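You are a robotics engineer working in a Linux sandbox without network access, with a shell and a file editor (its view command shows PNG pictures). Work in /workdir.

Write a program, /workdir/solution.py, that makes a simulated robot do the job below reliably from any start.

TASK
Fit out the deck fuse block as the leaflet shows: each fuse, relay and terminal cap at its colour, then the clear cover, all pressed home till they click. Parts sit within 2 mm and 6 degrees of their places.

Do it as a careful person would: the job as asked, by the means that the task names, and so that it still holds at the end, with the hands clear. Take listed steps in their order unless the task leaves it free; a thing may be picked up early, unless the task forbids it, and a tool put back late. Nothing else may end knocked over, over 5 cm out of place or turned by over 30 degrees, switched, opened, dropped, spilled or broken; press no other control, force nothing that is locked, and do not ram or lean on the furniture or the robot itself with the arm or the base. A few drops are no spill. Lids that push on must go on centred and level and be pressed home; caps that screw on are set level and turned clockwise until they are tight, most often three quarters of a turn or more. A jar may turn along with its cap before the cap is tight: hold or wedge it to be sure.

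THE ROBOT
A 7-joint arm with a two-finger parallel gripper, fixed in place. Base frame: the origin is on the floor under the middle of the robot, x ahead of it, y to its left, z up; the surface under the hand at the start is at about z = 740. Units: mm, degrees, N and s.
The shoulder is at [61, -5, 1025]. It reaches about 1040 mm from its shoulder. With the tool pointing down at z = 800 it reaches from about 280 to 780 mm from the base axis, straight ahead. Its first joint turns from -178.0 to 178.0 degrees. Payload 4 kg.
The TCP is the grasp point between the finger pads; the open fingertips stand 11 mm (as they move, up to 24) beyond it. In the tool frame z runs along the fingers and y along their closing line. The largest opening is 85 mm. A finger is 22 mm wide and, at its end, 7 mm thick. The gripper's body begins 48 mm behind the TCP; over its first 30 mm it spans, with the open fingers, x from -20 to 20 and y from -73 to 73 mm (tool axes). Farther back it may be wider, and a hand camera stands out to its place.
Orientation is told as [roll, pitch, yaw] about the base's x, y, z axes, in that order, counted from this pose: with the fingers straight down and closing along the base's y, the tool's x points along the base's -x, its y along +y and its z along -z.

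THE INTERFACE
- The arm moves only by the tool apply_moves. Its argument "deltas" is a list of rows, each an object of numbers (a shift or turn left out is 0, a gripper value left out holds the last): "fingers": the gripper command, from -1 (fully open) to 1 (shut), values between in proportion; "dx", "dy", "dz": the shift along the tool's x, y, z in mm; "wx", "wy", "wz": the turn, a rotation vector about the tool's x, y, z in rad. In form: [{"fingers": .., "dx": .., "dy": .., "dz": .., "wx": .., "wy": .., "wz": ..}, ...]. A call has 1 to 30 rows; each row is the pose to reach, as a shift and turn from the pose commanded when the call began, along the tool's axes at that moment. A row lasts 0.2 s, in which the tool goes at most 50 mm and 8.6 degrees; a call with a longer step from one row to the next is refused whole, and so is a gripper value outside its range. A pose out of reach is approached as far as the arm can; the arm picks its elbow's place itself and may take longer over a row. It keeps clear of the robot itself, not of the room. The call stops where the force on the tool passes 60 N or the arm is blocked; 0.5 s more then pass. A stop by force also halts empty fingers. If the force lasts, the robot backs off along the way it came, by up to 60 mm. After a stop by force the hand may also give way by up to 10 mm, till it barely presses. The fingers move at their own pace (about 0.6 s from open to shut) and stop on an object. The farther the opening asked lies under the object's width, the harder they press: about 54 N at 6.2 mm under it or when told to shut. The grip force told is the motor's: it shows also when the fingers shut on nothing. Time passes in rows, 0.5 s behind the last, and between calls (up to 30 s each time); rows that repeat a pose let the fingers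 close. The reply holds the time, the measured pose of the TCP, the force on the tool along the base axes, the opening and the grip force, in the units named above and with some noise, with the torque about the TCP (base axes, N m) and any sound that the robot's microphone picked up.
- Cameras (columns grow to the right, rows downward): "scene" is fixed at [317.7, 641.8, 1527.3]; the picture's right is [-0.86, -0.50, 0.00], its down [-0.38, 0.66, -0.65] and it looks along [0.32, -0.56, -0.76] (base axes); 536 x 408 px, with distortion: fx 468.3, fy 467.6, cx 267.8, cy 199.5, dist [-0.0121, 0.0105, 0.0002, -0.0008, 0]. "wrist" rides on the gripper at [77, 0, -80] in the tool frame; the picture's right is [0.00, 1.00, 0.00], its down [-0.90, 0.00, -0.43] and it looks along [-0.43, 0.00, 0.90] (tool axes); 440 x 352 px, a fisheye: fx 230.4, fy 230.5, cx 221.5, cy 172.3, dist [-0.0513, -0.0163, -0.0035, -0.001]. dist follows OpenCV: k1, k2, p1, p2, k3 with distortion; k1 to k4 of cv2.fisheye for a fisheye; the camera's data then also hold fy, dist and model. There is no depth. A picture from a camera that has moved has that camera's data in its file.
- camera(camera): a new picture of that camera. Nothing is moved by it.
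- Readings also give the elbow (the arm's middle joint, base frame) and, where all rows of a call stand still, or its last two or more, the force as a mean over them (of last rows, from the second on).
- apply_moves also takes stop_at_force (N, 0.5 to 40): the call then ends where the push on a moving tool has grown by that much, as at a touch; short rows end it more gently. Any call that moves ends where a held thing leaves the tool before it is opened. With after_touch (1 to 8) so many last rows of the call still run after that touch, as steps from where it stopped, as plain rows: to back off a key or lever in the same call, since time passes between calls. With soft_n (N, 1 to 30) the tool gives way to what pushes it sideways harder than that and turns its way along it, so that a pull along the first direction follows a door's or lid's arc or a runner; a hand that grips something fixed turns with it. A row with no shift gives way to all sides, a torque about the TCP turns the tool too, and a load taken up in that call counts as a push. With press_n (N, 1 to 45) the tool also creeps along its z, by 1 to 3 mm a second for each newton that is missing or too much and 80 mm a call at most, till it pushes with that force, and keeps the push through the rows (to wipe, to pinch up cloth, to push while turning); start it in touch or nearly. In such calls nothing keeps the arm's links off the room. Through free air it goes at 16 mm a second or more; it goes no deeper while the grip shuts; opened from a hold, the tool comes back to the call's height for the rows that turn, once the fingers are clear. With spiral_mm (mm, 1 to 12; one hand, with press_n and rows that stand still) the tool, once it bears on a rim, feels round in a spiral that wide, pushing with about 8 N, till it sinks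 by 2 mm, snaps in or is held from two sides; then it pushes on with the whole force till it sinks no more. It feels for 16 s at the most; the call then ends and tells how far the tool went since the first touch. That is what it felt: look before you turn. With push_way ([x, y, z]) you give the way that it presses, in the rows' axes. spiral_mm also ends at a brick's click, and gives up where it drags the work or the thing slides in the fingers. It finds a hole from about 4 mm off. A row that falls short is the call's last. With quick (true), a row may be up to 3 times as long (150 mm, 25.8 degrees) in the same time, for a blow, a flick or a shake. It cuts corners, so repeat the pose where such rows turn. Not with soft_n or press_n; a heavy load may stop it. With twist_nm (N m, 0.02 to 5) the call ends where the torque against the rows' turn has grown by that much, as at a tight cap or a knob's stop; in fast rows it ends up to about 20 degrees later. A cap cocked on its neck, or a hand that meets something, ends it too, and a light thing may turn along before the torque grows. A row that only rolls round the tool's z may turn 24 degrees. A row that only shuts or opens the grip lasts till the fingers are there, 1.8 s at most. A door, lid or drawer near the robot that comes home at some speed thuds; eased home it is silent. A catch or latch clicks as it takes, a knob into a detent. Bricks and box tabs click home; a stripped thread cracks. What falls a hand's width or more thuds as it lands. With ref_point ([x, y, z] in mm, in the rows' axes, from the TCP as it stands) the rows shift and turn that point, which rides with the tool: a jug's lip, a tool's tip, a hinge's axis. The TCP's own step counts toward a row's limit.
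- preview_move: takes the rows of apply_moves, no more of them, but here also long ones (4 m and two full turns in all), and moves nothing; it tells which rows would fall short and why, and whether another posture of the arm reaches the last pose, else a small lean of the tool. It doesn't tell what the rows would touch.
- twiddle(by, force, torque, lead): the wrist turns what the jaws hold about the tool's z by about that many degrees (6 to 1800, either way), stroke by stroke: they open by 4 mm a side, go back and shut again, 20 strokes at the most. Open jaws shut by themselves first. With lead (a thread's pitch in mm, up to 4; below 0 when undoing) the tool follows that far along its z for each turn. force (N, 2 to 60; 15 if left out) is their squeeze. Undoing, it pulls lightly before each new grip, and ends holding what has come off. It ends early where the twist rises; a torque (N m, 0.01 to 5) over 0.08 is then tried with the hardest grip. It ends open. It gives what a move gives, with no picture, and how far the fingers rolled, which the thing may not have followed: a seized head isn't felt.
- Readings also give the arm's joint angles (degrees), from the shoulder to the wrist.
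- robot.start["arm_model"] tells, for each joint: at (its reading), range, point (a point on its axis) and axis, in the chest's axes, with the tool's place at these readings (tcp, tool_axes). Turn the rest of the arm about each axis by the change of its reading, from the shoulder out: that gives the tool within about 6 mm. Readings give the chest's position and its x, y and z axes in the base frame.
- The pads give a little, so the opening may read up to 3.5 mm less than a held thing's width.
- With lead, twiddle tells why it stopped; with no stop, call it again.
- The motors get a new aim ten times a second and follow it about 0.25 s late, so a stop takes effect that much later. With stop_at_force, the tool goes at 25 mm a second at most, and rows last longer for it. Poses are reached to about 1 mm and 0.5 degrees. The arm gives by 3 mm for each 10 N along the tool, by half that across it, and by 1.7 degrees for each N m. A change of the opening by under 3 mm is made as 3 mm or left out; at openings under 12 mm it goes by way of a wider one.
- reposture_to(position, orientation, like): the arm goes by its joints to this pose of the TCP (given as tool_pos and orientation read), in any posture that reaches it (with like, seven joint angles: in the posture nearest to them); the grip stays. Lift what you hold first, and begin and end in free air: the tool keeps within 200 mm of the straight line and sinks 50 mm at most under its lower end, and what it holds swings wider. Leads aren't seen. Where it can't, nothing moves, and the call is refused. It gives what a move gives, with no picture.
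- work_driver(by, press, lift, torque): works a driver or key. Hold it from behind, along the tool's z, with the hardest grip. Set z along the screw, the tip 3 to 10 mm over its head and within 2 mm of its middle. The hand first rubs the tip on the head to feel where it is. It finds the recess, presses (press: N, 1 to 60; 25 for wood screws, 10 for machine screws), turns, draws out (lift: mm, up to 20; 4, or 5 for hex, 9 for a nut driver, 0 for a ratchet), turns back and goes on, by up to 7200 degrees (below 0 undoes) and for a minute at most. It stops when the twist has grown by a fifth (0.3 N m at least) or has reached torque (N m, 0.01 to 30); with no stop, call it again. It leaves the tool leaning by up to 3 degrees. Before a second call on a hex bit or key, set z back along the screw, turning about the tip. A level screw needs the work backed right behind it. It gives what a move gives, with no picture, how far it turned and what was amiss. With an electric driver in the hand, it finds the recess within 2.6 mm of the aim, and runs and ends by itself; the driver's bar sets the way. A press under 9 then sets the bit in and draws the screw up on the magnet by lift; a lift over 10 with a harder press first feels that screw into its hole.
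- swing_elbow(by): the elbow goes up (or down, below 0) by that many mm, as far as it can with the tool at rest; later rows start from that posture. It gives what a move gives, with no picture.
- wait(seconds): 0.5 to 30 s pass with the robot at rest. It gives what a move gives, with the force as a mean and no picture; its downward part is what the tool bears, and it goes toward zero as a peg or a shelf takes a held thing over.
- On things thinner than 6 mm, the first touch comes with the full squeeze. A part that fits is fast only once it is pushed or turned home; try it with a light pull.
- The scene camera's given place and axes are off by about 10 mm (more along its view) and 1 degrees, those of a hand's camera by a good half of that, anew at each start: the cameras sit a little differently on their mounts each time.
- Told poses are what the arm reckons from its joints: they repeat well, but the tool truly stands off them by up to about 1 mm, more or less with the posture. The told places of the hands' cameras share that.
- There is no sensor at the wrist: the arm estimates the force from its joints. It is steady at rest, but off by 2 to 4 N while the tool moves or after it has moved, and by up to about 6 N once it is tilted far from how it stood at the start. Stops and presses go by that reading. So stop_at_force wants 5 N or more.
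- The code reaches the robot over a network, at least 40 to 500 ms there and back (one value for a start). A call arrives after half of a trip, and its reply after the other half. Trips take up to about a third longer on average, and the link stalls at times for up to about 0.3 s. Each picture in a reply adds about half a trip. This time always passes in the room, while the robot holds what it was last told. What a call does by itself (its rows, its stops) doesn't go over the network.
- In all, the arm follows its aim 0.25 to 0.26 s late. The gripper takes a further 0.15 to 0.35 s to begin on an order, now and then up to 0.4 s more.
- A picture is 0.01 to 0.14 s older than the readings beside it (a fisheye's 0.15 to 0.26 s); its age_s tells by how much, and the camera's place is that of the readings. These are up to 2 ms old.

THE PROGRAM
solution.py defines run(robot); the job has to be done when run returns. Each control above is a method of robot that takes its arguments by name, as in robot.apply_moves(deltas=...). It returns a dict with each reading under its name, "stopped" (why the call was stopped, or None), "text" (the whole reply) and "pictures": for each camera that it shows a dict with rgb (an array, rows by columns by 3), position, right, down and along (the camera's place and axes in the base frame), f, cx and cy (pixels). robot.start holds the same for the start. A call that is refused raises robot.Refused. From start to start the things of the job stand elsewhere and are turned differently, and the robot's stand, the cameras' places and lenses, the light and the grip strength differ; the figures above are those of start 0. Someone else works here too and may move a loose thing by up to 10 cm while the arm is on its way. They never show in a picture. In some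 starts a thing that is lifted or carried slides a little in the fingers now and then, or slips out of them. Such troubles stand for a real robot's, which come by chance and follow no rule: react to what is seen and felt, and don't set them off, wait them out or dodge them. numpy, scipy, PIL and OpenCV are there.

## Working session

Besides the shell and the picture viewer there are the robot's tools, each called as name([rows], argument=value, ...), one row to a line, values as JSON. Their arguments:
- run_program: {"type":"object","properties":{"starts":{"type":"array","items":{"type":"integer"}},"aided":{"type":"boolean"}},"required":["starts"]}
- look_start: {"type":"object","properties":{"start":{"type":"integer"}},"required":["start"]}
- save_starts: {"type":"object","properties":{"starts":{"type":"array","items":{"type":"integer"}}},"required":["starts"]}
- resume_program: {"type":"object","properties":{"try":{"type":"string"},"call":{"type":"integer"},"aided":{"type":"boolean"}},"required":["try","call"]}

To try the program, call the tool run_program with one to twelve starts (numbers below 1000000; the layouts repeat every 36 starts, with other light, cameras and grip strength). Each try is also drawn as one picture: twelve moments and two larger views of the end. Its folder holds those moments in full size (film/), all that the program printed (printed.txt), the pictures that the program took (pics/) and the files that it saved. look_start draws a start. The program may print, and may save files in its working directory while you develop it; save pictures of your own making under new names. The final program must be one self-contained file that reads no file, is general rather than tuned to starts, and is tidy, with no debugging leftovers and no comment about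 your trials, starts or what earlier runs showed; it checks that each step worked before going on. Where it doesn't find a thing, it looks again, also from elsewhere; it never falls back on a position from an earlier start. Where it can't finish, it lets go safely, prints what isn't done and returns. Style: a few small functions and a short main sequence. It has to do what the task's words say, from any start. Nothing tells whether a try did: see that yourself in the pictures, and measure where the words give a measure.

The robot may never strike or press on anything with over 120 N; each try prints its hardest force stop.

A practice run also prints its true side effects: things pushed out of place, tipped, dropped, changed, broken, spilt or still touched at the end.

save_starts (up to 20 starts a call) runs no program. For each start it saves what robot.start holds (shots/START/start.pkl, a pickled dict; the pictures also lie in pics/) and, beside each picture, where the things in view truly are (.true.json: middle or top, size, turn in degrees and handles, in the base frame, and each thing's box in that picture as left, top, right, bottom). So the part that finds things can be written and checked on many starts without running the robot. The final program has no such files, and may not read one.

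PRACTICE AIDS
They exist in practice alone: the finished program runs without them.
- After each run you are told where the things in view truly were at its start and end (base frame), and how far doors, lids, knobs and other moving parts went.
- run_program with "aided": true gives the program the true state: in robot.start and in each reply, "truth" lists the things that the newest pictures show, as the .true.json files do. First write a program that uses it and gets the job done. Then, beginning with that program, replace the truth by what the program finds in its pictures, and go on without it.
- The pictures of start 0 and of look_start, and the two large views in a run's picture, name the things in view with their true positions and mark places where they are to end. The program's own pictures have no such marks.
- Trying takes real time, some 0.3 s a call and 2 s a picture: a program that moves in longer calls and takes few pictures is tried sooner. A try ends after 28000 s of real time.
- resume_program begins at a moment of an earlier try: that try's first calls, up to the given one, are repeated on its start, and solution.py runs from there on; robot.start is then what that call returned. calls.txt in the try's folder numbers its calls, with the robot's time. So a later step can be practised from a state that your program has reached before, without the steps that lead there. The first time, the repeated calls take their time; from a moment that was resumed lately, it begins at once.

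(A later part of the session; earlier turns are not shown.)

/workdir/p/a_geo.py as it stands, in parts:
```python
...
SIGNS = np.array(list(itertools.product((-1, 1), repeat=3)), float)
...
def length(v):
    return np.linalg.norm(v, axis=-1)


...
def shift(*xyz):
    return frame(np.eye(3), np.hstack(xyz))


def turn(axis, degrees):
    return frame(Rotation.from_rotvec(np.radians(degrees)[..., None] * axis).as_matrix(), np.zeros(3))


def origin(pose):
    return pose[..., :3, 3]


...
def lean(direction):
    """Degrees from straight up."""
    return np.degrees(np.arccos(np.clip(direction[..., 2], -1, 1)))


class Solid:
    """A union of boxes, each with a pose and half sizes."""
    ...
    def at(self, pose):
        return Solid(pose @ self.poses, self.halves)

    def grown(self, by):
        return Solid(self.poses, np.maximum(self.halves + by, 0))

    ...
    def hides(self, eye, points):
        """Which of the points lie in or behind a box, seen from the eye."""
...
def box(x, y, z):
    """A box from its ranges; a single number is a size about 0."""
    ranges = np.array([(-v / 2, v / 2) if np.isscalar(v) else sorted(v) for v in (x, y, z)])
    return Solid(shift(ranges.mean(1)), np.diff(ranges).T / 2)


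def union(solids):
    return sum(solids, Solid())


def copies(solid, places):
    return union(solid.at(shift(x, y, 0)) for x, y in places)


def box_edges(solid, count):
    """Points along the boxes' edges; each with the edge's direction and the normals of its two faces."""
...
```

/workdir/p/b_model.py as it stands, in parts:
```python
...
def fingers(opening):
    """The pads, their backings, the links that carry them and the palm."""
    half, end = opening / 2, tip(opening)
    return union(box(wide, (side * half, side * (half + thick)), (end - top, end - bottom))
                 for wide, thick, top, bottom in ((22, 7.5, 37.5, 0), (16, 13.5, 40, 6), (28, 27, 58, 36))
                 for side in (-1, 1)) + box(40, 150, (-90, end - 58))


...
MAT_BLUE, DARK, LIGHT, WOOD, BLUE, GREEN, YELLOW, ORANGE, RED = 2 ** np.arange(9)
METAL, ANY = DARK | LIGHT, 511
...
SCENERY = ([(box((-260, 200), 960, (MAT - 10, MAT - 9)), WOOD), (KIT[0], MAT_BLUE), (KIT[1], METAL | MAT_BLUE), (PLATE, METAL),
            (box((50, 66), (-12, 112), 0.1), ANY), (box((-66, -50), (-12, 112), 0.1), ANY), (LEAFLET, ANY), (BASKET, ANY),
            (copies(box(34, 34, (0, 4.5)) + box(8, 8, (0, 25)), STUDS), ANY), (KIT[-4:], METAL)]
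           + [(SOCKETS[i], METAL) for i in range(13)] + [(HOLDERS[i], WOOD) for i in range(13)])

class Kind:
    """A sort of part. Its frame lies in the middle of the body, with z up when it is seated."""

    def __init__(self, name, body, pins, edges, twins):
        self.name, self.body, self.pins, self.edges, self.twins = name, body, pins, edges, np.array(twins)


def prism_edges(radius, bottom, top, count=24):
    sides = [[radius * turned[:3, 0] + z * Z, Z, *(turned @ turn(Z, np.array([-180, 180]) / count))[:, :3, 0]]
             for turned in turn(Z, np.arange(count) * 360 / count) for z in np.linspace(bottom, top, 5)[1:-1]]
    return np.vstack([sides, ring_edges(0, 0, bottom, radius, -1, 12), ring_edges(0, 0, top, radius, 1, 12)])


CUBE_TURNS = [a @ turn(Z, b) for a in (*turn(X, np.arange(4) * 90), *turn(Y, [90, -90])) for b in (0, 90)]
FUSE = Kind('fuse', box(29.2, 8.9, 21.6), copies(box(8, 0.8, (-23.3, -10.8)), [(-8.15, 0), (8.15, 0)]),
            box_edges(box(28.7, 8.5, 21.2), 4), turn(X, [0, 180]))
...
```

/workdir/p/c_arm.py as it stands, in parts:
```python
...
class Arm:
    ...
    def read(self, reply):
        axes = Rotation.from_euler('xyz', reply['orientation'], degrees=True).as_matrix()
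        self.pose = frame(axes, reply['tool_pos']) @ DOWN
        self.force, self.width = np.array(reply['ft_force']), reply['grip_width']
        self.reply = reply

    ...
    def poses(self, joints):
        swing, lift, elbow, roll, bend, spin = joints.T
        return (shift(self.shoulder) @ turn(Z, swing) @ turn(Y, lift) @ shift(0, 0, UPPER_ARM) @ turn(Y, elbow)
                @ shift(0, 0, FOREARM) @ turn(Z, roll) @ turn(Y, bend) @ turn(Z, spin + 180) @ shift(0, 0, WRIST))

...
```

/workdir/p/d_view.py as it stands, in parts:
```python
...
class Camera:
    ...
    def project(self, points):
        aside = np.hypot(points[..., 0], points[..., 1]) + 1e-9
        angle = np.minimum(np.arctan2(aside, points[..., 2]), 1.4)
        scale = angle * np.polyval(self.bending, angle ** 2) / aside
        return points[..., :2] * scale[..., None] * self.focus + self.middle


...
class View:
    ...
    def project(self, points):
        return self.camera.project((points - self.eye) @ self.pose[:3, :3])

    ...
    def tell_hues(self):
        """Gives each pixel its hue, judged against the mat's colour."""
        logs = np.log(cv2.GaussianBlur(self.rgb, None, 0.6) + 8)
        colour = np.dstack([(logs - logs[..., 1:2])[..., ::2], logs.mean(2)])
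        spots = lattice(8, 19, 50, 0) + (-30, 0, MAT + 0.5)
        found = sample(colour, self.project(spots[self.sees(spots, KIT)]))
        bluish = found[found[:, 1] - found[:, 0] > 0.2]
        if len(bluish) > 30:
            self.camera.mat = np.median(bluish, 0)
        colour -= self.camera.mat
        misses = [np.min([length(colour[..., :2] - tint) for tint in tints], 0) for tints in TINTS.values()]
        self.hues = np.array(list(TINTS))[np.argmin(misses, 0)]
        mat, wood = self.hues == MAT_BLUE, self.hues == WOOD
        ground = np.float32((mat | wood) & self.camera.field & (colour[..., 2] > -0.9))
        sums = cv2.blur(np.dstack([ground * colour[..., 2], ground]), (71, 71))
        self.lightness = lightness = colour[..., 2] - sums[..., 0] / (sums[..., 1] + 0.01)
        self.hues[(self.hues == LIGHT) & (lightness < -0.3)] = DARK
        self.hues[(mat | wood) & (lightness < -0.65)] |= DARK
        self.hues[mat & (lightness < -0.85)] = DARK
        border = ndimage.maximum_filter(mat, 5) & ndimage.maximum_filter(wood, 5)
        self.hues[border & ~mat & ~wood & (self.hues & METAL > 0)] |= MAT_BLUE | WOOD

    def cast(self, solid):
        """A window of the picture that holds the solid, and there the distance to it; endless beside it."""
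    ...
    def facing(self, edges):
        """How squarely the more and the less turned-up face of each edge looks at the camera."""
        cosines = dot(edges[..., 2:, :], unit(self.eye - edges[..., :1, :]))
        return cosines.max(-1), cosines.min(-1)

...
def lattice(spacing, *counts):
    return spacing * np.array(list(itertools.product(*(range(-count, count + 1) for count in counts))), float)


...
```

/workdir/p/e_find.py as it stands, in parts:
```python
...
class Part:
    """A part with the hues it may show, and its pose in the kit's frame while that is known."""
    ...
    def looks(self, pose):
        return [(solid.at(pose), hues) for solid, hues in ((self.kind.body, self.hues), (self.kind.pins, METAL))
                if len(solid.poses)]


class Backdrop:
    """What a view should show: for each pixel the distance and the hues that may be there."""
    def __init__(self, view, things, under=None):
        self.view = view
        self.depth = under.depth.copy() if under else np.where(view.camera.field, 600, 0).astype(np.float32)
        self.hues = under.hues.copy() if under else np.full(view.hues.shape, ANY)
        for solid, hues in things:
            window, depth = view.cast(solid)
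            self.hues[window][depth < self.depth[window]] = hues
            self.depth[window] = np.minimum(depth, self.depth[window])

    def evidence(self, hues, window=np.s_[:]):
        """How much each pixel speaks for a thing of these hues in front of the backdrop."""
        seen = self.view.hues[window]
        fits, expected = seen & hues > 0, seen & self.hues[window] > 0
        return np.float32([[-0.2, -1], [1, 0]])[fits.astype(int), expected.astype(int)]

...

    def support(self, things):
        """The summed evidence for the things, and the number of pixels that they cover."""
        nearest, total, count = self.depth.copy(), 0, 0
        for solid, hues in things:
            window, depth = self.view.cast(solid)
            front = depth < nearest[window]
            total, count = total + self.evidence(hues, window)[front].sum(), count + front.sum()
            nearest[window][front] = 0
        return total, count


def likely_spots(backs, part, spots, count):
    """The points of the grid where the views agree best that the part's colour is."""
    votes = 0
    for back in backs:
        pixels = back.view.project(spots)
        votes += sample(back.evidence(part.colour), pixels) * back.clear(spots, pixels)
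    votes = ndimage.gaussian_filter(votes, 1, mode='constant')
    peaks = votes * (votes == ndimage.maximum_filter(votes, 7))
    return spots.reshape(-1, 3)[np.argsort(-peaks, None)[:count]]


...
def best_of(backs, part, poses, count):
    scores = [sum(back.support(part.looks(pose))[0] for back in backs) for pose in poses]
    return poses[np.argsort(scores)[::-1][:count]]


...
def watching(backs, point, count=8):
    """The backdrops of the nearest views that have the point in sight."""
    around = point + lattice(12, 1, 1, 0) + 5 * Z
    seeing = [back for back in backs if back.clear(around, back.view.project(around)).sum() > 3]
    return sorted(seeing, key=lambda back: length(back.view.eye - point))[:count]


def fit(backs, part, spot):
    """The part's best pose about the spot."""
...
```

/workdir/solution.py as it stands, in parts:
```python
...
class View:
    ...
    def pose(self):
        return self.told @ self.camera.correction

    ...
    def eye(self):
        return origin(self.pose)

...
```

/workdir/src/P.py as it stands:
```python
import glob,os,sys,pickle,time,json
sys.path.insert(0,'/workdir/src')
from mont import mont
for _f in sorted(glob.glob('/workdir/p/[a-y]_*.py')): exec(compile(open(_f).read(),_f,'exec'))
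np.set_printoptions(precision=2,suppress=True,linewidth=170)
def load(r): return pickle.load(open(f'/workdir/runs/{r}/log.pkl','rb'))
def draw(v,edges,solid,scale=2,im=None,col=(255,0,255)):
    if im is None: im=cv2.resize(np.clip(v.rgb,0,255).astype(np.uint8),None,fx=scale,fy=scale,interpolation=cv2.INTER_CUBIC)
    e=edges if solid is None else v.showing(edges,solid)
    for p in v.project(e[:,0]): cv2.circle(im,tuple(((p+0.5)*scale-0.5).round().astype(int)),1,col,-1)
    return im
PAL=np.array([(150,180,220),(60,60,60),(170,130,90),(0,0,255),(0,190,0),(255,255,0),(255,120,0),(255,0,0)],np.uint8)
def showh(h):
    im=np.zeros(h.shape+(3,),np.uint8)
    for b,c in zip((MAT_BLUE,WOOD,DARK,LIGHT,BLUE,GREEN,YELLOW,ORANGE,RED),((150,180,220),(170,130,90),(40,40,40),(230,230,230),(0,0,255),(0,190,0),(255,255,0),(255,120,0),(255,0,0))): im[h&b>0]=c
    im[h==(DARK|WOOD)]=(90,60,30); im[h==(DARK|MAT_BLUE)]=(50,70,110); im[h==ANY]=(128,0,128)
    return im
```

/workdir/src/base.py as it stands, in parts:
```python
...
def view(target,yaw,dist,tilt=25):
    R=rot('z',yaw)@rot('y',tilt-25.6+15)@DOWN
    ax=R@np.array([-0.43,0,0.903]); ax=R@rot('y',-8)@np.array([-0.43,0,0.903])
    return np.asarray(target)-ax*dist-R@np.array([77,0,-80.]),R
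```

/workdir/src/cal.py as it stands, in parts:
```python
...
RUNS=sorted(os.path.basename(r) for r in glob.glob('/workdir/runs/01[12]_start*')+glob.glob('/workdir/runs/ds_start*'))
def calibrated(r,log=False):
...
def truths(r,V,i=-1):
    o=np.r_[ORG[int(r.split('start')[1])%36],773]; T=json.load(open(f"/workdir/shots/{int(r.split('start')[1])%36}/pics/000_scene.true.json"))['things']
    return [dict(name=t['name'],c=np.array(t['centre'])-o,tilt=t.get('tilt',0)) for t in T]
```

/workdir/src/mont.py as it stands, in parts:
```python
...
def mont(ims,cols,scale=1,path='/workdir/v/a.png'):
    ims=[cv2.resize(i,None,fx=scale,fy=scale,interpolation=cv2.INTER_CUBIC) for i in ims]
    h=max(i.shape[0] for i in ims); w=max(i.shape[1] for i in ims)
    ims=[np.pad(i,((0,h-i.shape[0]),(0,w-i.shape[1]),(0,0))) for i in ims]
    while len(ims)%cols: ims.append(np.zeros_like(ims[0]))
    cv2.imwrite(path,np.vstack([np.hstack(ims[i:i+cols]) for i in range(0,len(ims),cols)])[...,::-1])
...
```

View /workdir/v/a.png

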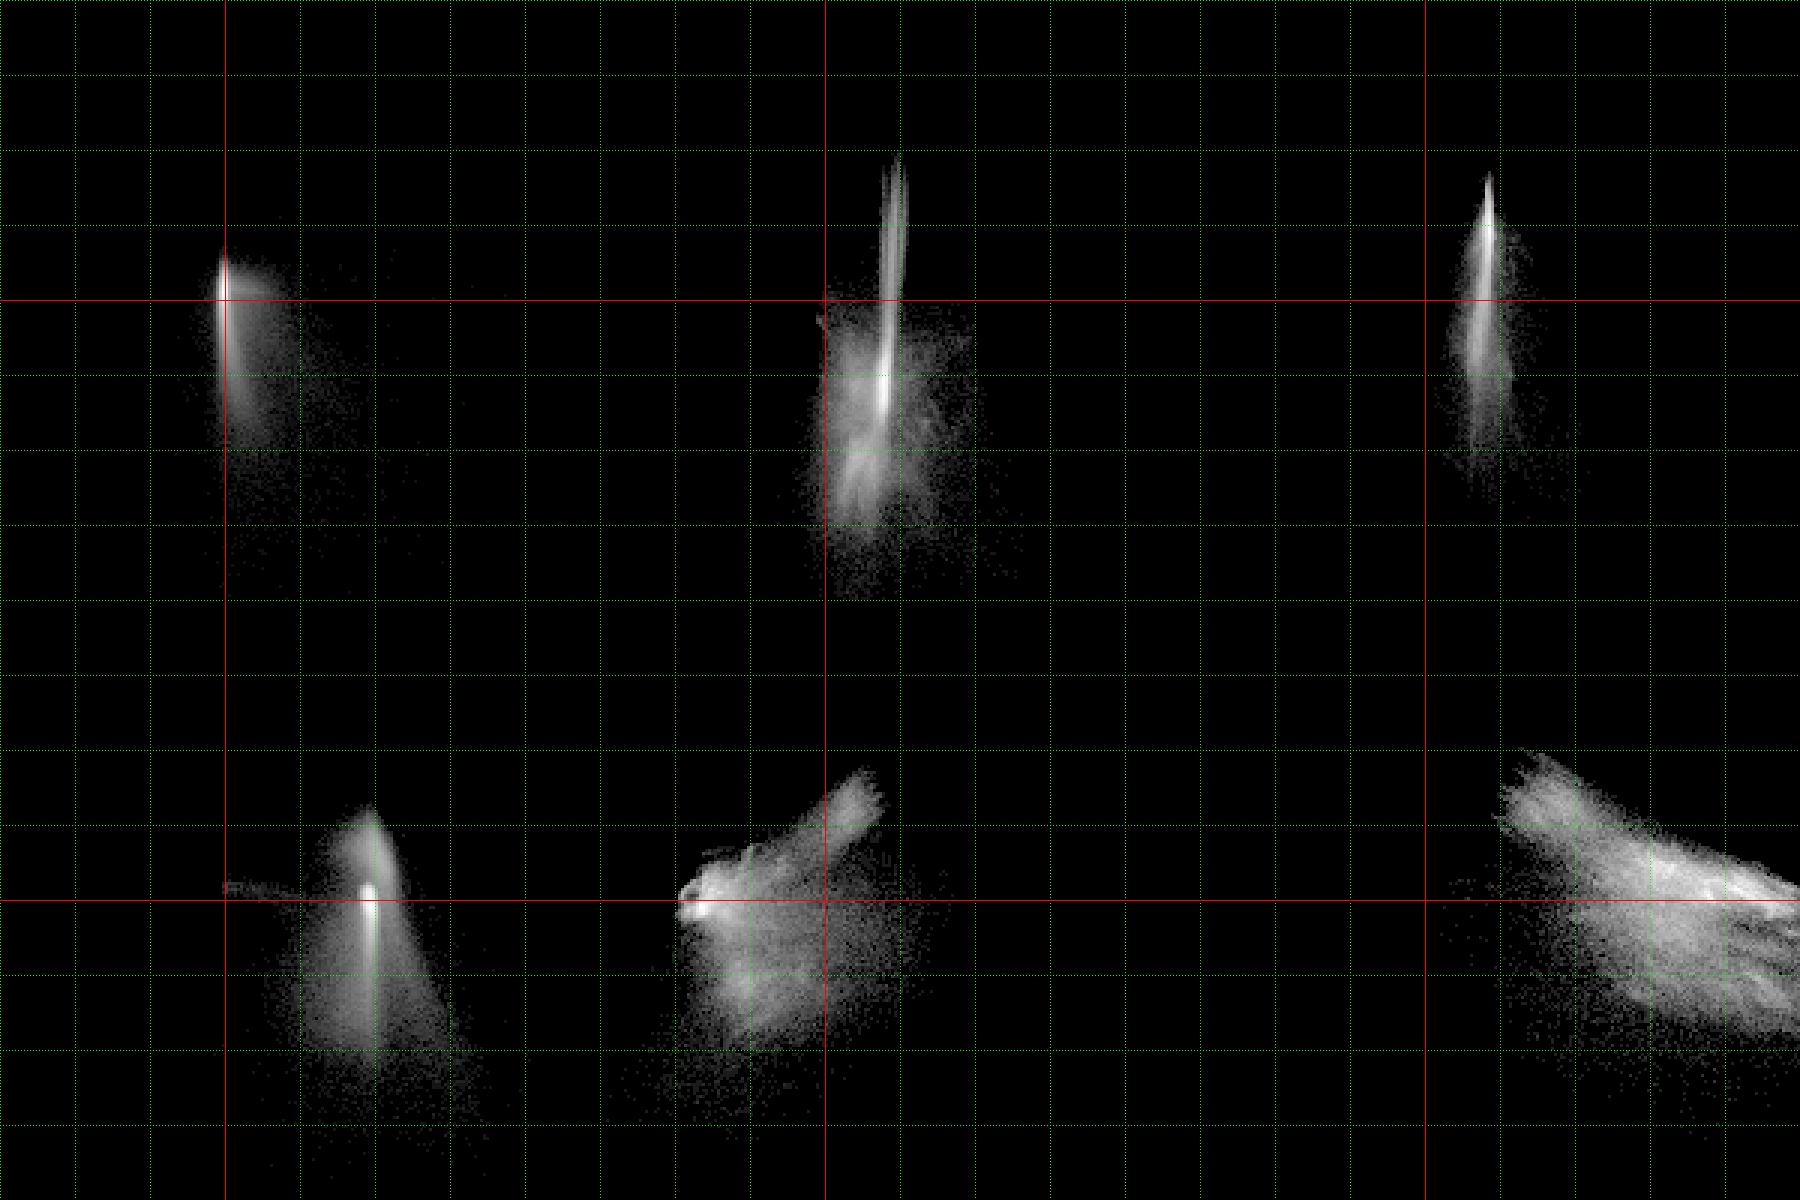

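```bash
cd /workdir; python - <<'E'
s=open('p/d_view.py').read()
a=s.index("        self.lightness = lightness"); b=s.index("        border = ")
s=s[:a]+'''        lightness = colour[..., 2] - sums[..., 0] / (sums[..., 1] + 0.01)
        shade = lightness - 2.5 * (colour[..., 0] - colour[..., 1]) * mat
        self.hues[(self.hues == LIGHT) & (lightness < -0.2)] = DARK
        self.hues[(mat | wood) & (shade < -0.7)] |= DARK
        self.hues[mat & (shade < -1.05)] = DARK
'''+s[b:]
open('p/d_view.py','w').write(s)
s=open('p/b_model.py').read()
a=s.index("class Kind:"); b=s.index("def prism_edges")
s=s[:a]+'''class Kind:
    """A sort of part. Its frame lies in the middle of the body, with z up when it is seated."""

    def __init__(self, name, body, edges, twins, pins=Solid(), lettering=Solid(), shell=Solid()):
        self.name, self.body, self.edges, self.twins = name, body, edges, np.array(twins)
        self.pins, self.lettering, self.solid = pins, lettering, body + pins + shell


'''+s[b:]
a=s.index("FUSE = Kind(")
s=s[:a]+'''FUSE = Kind('fuse', box(29.2, 8.9, 21.6), box_edges(box(28.7, 8.5, 21.2), 4), turn(X, [0, 180]),
            pins=copies(box(8, 0.8, (-23.3, -10.8)), [(-8.15, 0), (8.15, 0)]), lettering=box(15, 8, (10.8, 10.9)))
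RELAY = Kind('relay', box(28, 28, 25), box_edges(box(27.2, 27.2, 24.1), 4), CUBE_TURNS,
             pins=copies(box(6.3, 0.8, (-23.9, -12.5)), 7.4 * SIGNS[:4, 1:]), lettering=box(21, 21, (12.5, 12.6)))
CAP = Kind('cap', union(box(21.4, 8.9, 25).at(turn(Z, a)) for a in (0, 45, 90, 135)), prism_edges(10.8, -12.3, 11),
           CUBE_TURNS[::2])
COVER = Kind('cover', box(12, 48, 21), box_edges(box(10.8, 48, 20), 5), [np.eye(4)], shell=box(98, 139, (-51.5, -10.5)))
'''
open('p/b_model.py','w').write(s)
s=open('p/e_find.py').read()
s=s.replace('''        return [(solid.at(pose), hues) for solid, hues in ((self.kind.body, self.hues), (self.kind.pins, METAL))
                if len(solid.poses)]
''','''        pieces = (self.kind.lettering, self.hues | METAL), (self.kind.body, self.hues), (self.kind.pins, METAL)
        return [(solid.at(pose), hues) for solid, hues in pieces if len(solid.poses)]
''')
a=s.index("    def support(self"); b=s.index("def likely_spots")
s=s[:a]+'''    def support(self, things):
        """The evidence at each pixel that the things would cover."""
        nearest, found = self.depth.copy(), []
        for solid, hues in things:
            window, depth = self.view.cast(solid)
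            front = depth < nearest[window]
            found.append(self.evidence(hues, window)[front])
            nearest[window][front] = np.maximum(depth[front] - 1, 0) * (hues != METAL) * 0
        return np.concatenate(found)


'''+s[b:]
s=s.replace("            nearest[window][front] = np.maximum(depth[front] - 1, 0) * (hues != METAL) * 0\n","            nearest[window][front] = 0\n")
s=s.replace("back.support(part.looks(pose))[0] for","back.support(part.looks(pose)).sum() for")
open('p/e_find.py','w').write(s)
E
cd src; cat > t16.py <<'E'
from cal import *
G=(lattice(5,42,88,8)+(-25,0,10)).reshape(85,177,17,3)
for r in (sys.argv[1:] or RUNS):
    V=calibrated(r); V[1].tell_hues()
    W=V[1:]
    for v in W: v.tell_hues()
    B=B0=[Backdrop(v,SCENERY+[(v.fingers.grown(2),ANY)]) for v in W]
    T=truths(r,V)
    parts=[Part(RELAY,c) for c in (LIGHT,DARK,DARK)]+[Part(FUSE,c) for c in (BLUE,YELLOW,ORANGE,GREEN,RED) for _ in (0,1)]+[Part(CAP,RED),Part(CAP,DARK),Part(COVER,DARK)]
    t=time.time()
    for p in parts:
        S=likely_spots(B,p,G,4 if p.colour in(DARK,RED) else 1)
        P=[q for q in (fit(B,p,s) for s in S) if q is not None]
        sc=[np.concatenate([b.support(p.looks(q)) for b in B]).mean() for q in P]
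        p.pose=P[np.argmax(sc)]
        sup=[b.support(p.looks(p.pose)) for b in B]
        worst=max((e==-1).mean() for e in sup if len(e)>100)
        B=[Backdrop(b.view,p.looks(p.pose),b) for b in B]
        c=origin(p.pose@shift(0,0,{FUSE:-6.25,RELAY:-5.7,CAP:0,COVER:-20.5}[p.kind]))
        tt=min([t for t in T if t['name'].endswith(p.kind.name) and (p.kind is COVER or t['name'].startswith(p.name.split()[0]))],key=lambda t:length(t['c']-c))
        dl=abs(lean(p.pose[:3,2])-tt['tilt'])
        if length(c-tt['c'])>1.6 or dl>4 or worst>0.3: print(r,p.name,origin(p.pose),lean(p.pose[:3,2]).round(1),'err',c-tt['c'],tt['tilt'],np.round(sc,2),round(worst,2))
    print(r,round(time.time()-t,1))
    pickle.dump([(p.name,p.pose) for p in parts],open(f'/workdir/runs/{r}/poses.pkl','wb'))
E
python t16.py
```

```text
011_start14 grey relay [ 44.97 258.05   2.25] 179.2 err [-0.02 -0.03 11.95] 0 [0.75] 0.14
011_start14 blue fuse [-54.1  208.68   0.55] 0.1 err [-0.1  -0.31  0.3 ] 0 [0.51] 0.35/workdir/src/t16.py:14: RuntimeWarning: Mean of empty slice.
  sc=[np.concatenate([b.support(p.looks(q)) for b in B]).mean() for q in P]
numpy/_core/_methods.py:144: RuntimeWarning: invalid value encountered in divide
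  ret = ret.dtype.type(ret / rcount)
Traceback (most recent call last):
  File "/workdir/src/t16.py", line 17, in <module>
    worst=max((e==-1).mean() for e in sup if len(e)>100)
ValueError: max() iterable argument is empty
```

```bash
cd /workdir; python - <<'E'
s=open('p/e_find.py').read()
a=s.index("        nearest, found = self.depth.copy()"); b=s.index("def likely_spots")
s=s[:a]+'''        front = Backdrop(self.view, things, self)
        covered = np.nonzero(front.depth < self.depth)
        return self.evidence(front.hues[covered], covered)


'''+s[b:]
s=s.replace("np.full(view.hues.shape, ANY)","np.full(view.hues.shape, ANY, np.int16)")
open('p/e_find.py','w').write(s)
E
cd src; sed -i 's/sc=\[np.concatenate(\[b.support(p.looks(q)) for b in B\]).mean() for q in P\]/sc=[np.concatenate([b.support(p.looks(q)) for b in B]+[np.zeros(500)]).mean() for q in P]/' t16.py; python t16.py
```

```text
011_start14 grey relay [ 45.07 257.98   2.17] 81.9 err [ 0.08 -5.66  5.37] 0 [0.69] 0.14
011_start14 blue fuse [-54.1  208.68   0.55] 0.1 err [-0.1  -0.31  0.3 ] 0 [0.47] 0.35
011_start14 red cap [-116.52 -176.83  -13.75] 176.8 err [-0.52  0.17 -1.75] 0 [0.77 0.   0.  ] 0.02
011_start14 black cap [-132.52 -329.41  -13.31] 176.6 err [-0.52 -0.41 -1.31] 0 [0.51 0.41 0.16 0.05] 0.21
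011_start14 black cover [  64.49 -235.09   27.47] 3.4 err [1.66 0.23 0.01] 0 [0.4  0.06 0.02] 0.34
011_start14 18.5
011_start6 grey relay [ 45.04 258.01   2.26] 97.9 err [0.07 5.65 7.05] 0 [0.63] 0.2
011_start6 yellow fuse [-125.5   408.78  -18.  ] 87.6 err [ 0.94 -0.61  1.74] 90 [0.67] 0.15
011_start6 red cap [ -88.4  -168.13  -14.23] 177.9 err [-0.4  -0.13 -2.23] 0 [0.81 0.   0.   0.  ] 0.04
011_start6 black cap [-149.69 -254.23  -14.84] 175.9 err [-0.69 -0.23 -2.84] 0 [0.57 0.12 0.41 0.13] 0.16
011_start6 black cover [ 34.05 257.25 -19.74] 83.2 err [  1.45 525.22 -29.17] 0 [0.22 0.37 0.15 0.08] 0.39
011_start6 20.7
012_start0 black relay [ 51.45 356.93  -9.15] 98.6 err [-1.01 -0.44  1.71] 90 [ 0.74  0.78  0.25 -0.05] 0.09
012_start0 orange fuse [-44.89 262.52   0.14] 18.7 err [ 0.06 -2.49  0.22] 0 [0.62] 0.03
012_start0 red cap [-147.51 -112.09  -14.03] 176.9 err [-0.51 -0.09 -2.03] 0 [0.8 0.  0.  0. ] 0.0
012_start0 black cap [-146.66 -256.25  -14.12] 176.4 err [-0.66 -0.25 -2.12] 0 [0.63 0.2  0.37 0.42] 0.1
012_start0 black cover [-55.21 258.17 -32.87] 72.4 err [-75.72 533.72 -46.06] 0 [0.4  0.34 0.46 0.34] 0.08
012_start0 22.5
012_start11 black relay [ 89.64 200.54  -8.44] 5.3 err [ 3.13  0.63 -4.12] 90 [ 0.69  0.22 -0.07 -0.04] 0.12
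012_start11 black relay [ 72.85 199.69 -36.85] 36.6 err [ -9.77  -0.6  -31.42] 90 [ 0.22 -0.07  0.27 -0.04] 0.31
012_start11 yellow fuse [-86.31 428.68 -22.72] 109.5 err [0.23 0.37 0.37] 111 [0.6] 0.43
012_start11 red cap [-121.24 -144.93  -13.74] 177.9 err [-0.24  0.07 -1.74] 0 [ 0.76 -0.94  0.    0.  ] 0.04
012_start11 black cap [-115.41 -270.05  -13.44] 176.4 err [-0.41 -0.05 -1.44] 0 [0.6  0.23 0.09 0.31] 0.13
012_start11 black cover [  10.   -259.6    28.78] 174.7 err [-0.98 -1.22 42.19] 0 [0.47 0.15 0.32] 0.25
012_start11 22.4
012_start12 red cap [-142.28 -146.19  -13.32] 176.7 err [-0.28 -0.19 -1.32] 0 [ 0.78 -0.02 -0.84 -0.91] 0.03
012_start12 black cap [-146.74 -264.3   -14.73] 175.8 err [-0.74 -0.3  -2.73] 0 [0.53 0.3  0.22 0.02] 0.18
012_start12 black cover [  22.97 -239.25   28.54] 174.5 err [-1.98 -0.37 41.95] 0 [0.42 0.1  0.05] 0.32
012_start12 23.2
012_start16 orange fuse [-105.12  253.56   -5.48] 66.7 err [ 0.37 -0.61  2.05] 52 [0.71] 0.07
012_start16 red cap [-149.42 -204.16  -13.63] 177.3 err [-0.42 -0.16 -1.63] 0 [ 0.8  -0.95 -0.95  0.  ] 0.01
012_start16 black cap [-112.22 -322.41  -13.33] 177.0 err [-0.22 -0.41 -1.33] 0 [0.58 0.17 0.51] 0.14
012_start16 black cover [  30.97 -266.91   28.53] 2.4 err [-0.17  0.95  1.05] 0 [0.46 0.38] 0.32
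012_start16 22.7
012_start20 black cap [-146.5  -254.81  -13.5 ] 177.4 err [-0.5   0.19 -1.5 ] 0 [0.62 0.24 0.12] 0.12
012_start20 black cover [   2.72 -294.86   28.35] 3.8 err [0.49 1.26 0.9 ] 0 [0.47 0.1 ] 0.26
012_start20 21.0
012_start23 blue fuse [-117.02  148.91  -19.44] 89.0 err [-0.41 -0.31  0.45] 90 [0.72] 0.64
012_start23 orange fuse [-43.86 263.01   2.12] 28.3 err [4.1  0.08 2.61] 0 [0.63] 0.04
012_start23 red cap [-121.79 -158.9   -13.49] 176.5 err [-0.79  0.1  -1.49] 0 [ 0.74 -0.05  0.   -0.71] 0.01
012_start23 black cap [ 72.67 253.59 -14.62] 41.8 err [139.67 523.59  -2.62] 0 [0.52 0.6  0.28 0.41] 0.06
012_start23 black cover [ -66.26 -269.57  -24.61] 86.5 err [-128.64    8.06  -32.86] 0 [0.51 0.42 0.35 0.38] 0.22
012_start23 23.6
012_start29 red cap [-121.16 -169.32  -13.44] 176.4 err [-0.16 -0.32 -1.44] 0 [0.79 0.   0.   0.  ] 0.01
012_start29 black cap [-144.41 -271.07  -13.56] 176.7 err [-0.41 -0.07 -1.56] 0 [0.55 0.35 0.41] 0.2
012_start29 black cover [  22.16 -274.15   27.85] 8.9 err [ 0.97 -3.21  0.59] 0 [0.5  0.33] 0.28
012_start29 22.1
012_start31 grey relay [ 77.07 248.65  -9.81] 90.3 err [0.29 0.34 0.22] 90 [0.5] 1.0
012_start31 black relay [145.7  177.69 -29.88] 41.4 err [ -8.05  -1.71 -19.16] 180 [ 0.27  0.25 -0.08  0.23] 0.28
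012_start31 red cap [-134.34 -189.46  -14.25] 177.5 err [-0.34 -0.46 -2.25] 0 [0.81 0.   0.   0.  ] 0.01
012_start31 black cap [-129.09 -258.53  -14.05] 178.0 err [-0.09 -0.53 -2.05] 0 [0.6  0.18 0.23 0.  ] 0.15
012_start31 23.0
012_start33 red cap [-102.65 -178.96  -13.64] 176.7 err [-0.65  0.04 -1.64] 0 [ 0.79  0.    0.   -0.8 ] 0.01
012_start33 black cap [-135.8  -247.95  -14.06] 176.6 err [-0.8   0.05 -2.06] 0 [0.61 0.35 0.43 0.21] 0.14
012_start33 black cover [  59.97 -250.17   28.17] 176.0 err [-1.1  -1.1  41.62] 0 [0.41 0.4  0.09 0.14] 0.3
012_start33 24.1
012_start34 black relay [119.63 182.7   -8.81] 5.8 err [ 3.05  1.72 -4.48] 90 [ 0.69  0.2  -0.08 -0.12] 0.11
012_start34 red cap [ -80.68 -198.33  -13.99] 176.6 err [-0.68 -0.33 -1.99] 0 [0.81 0.   0.   0.  ] 0.02
012_start34 black cap [ -70.37 -283.7   -14.65] 175.6 err [-0.37 -0.7  -2.65] 0 [0.55 0.16 0.3  0.14] 0.18
012_start34 black cover [  10.11 -259.61   29.07] 5.2 err [0.98 2.02 1.66] 0 [0.45 0.15 0.22 0.12] 0.31
012_start34 23.2
012_start35 blue fuse [-156.12  190.91  -19.68] 89.1 err [-0.66 -0.32  0.22] 90 [0.7] 0.31
012_start35 red cap [-106.59 -176.11  -14.4 ] 177.6 err [-0.59 -0.11 -2.4 ] 0 [ 0.77 -0.81 -0.94 -0.93] 0.0
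012_start35 black cap [ -82.35 -291.5   -13.89] 176.5 err [-0.35 -0.5  -1.89] 0 [ 0.53  0.17 -0.02  0.1 ] 0.2
012_start35 black cover [   9.87 -259.81   28.67] 5.0 err [0.67 1.78 1.25] 0 [ 0.46 -0.01  0.12  0.2 ] 0.27
012_start35 23.5
012_start9 black relay [ 15.69 406.05 -11.4 ] 50.6 err [ 2.43  6.1  -5.02] 90 [ 0.63  0.2  -0.04  0.15] 0.19
012_start9 blue fuse [-154.31  191.45  -20.12] 91.8 err [ 0.44 -0.88  0.08] 90 [0.65] 0.31
012_start9 red cap [ -84.11 -182.58  -14.34] 178.7 err [-0.11 -0.58 -2.34] 0 [ 0.8  -0.65  0.   -0.93] 0.04
012_start9 black cap [ -72.11 -286.83  -14.3 ] 175.5 err [-0.11 -0.83 -2.3 ] 0 [0.54 0.22 0.4  0.39] 0.2
012_start9 black cover [  60.14 -289.99   28.45] 6.2 err [1.08 2.03 1.07] 0 [ 0.41  0.34 -0.09  0.15] 0.24
012_start9 24.3
```

```bash
cd /workdir/src; cat >> cal.py <<'E'
def crops(B,solid,point,n=6,half=32,scale=4,hues=True):
    out=[];o2=[]
    E=box_edges(solid,7)
    for b in watching(B,point,n):
        v=b.view; c=v.project(point).round().astype(int)
        def cut(im,interp):
            M=np.float32([[scale,0,(half-c[0]+0.5)*scale-0.5],[0,scale,(half-c[1]+0.5)*scale-0.5]])
            return cv2.warpAffine(im,M,(2*half*scale,)*2,flags=interp)
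        im=cut((255*(v.rgb/255)**0.7).astype(np.uint8),cv2.INTER_CUBIC); h=cut(showh(v.hues),0)
        e=E[v.facing(E)[0]>0]; e=e[~solid.grown(-0.3).hides(v.eye,e[:,0])]
        for p in v.project(e[:,0]):
            q=tuple(((p-c+half+0.5)*scale-0.5).round().astype(int)); cv2.circle(h,q,1,(255,0,255),-1); im[max(q[1],0):q[1]+1,max(q[0],0):q[0]+1]=(255,0,255)
        out.append(im); o2.append(h)
    pad=[np.zeros((2*half*scale,)*2+(3,),np.uint8)]*(n-len(out))
    return out+pad+(o2+pad if hues else [])
_B={}
def backs(r):
    if r not in _B:
        V=calibrated(r); V[1].tell_hues()
        for v in V[1:]: v.tell_hues()
        _B[r]=[Backdrop(v,SCENERY+[(v.fingers.grown(2),ANY)]) for v in V[1:]]
    return _B[r]
def nm(k): return [r for r in RUNS if r.endswith(f'start{k}')][0]
KINDS={'fuse':FUSE,'relay':RELAY,'cap':CAP,'cover':COVER}
E
cat > t19.py <<'E'
from cal import *
ims=[]
for a in sys.argv[1:]:
    k,i=a.split(':'); r=nm(k); n,pose=pickle.load(open(f'/workdir/runs/{r}/poses.pkl','rb'))[int(i)]; K=KINDS[n.split()[1]]
    print(k,n,origin(pose),lean(pose[:3,2])); ims+=crops(backs(r),(K.body+K.pins).at(pose),origin(pose),7,35)
mont(ims,7)
E
python t19.py 14:0 34:1 9:1 
```

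```text
14 grey relay [ 45.07 257.98   2.17] 81.93995179894058
34 black relay [ 47.12 366.8  -10.24] 90.46139774061245
9 black relay [ 22.81 186.74   2.33] 0.8590527042637617
```

View /workdir/v/a.png

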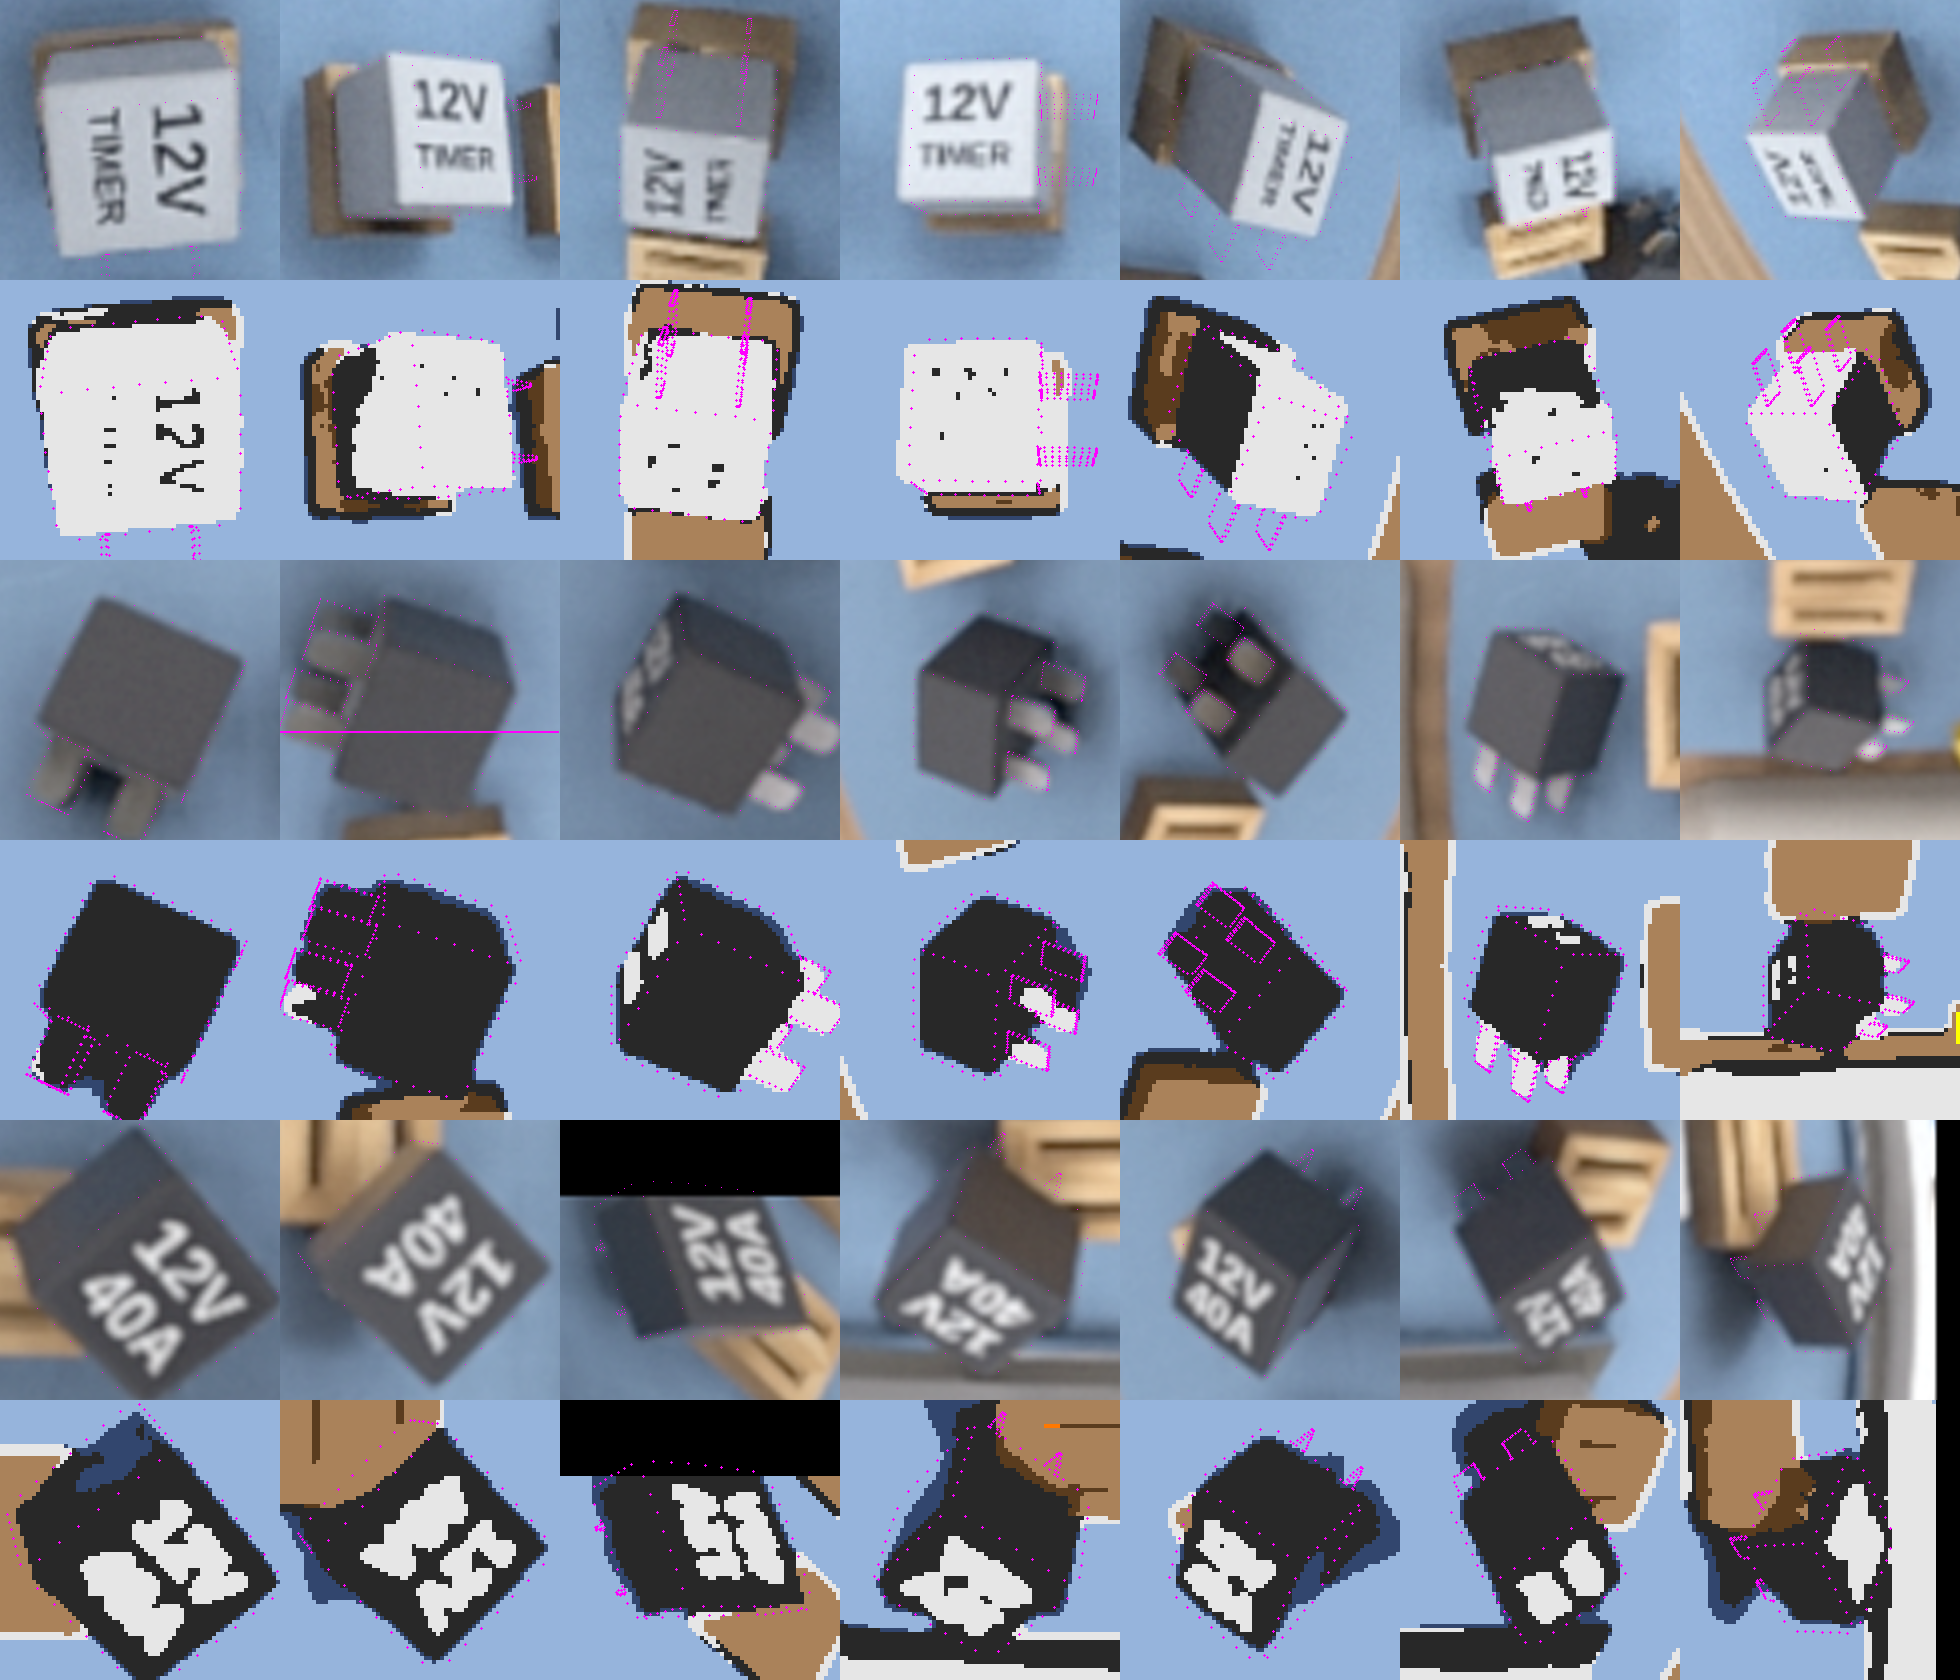

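```bash
cd /workdir/src; sed -i 's/im\[max(q\[1\],0):q\[1\]+1,max(q\[0\],0):q\[0\]+1\]=(255,0,255)/cv2.circle(im,q,0,(255,0,255),-1)/' cal.py; cat > t20.py <<'E'
from cal import *
r=nm(9); B=backs(r); P=pickle.load(open(f'/workdir/runs/{r}/poses.pkl','rb'))
ims=crops(B,box(22,22,25).at(shift(-84,-182.3,-11.5)),np.array([-84,-182,-12.]),6,22,7,False)
ims+=crops(B,box(22,22,25).at(shift(-72,-286.3,-11.5)),np.array([-72,-286,-12.]),6,22,7,False)
p=P[-1][1]; yaw=np.degrees(np.arctan2(p[1,0],p[0,0])); q=shift(60,-290,27.5)@turn(Z,yaw)
ims+=crops(B,COVER.solid.at(q),origin(q),6,39,4)
r=nm(0); B=backs(r); P=pickle.load(open(f'/workdir/runs/{r}/poses.pkl','rb'))
q=shift(-45,263,0.3)
ims+=crops(B,FUSE.body.at(q),origin(q),6,26,6)
mont(ims,6)
E
python t20.py
```

```text
(no output)
```

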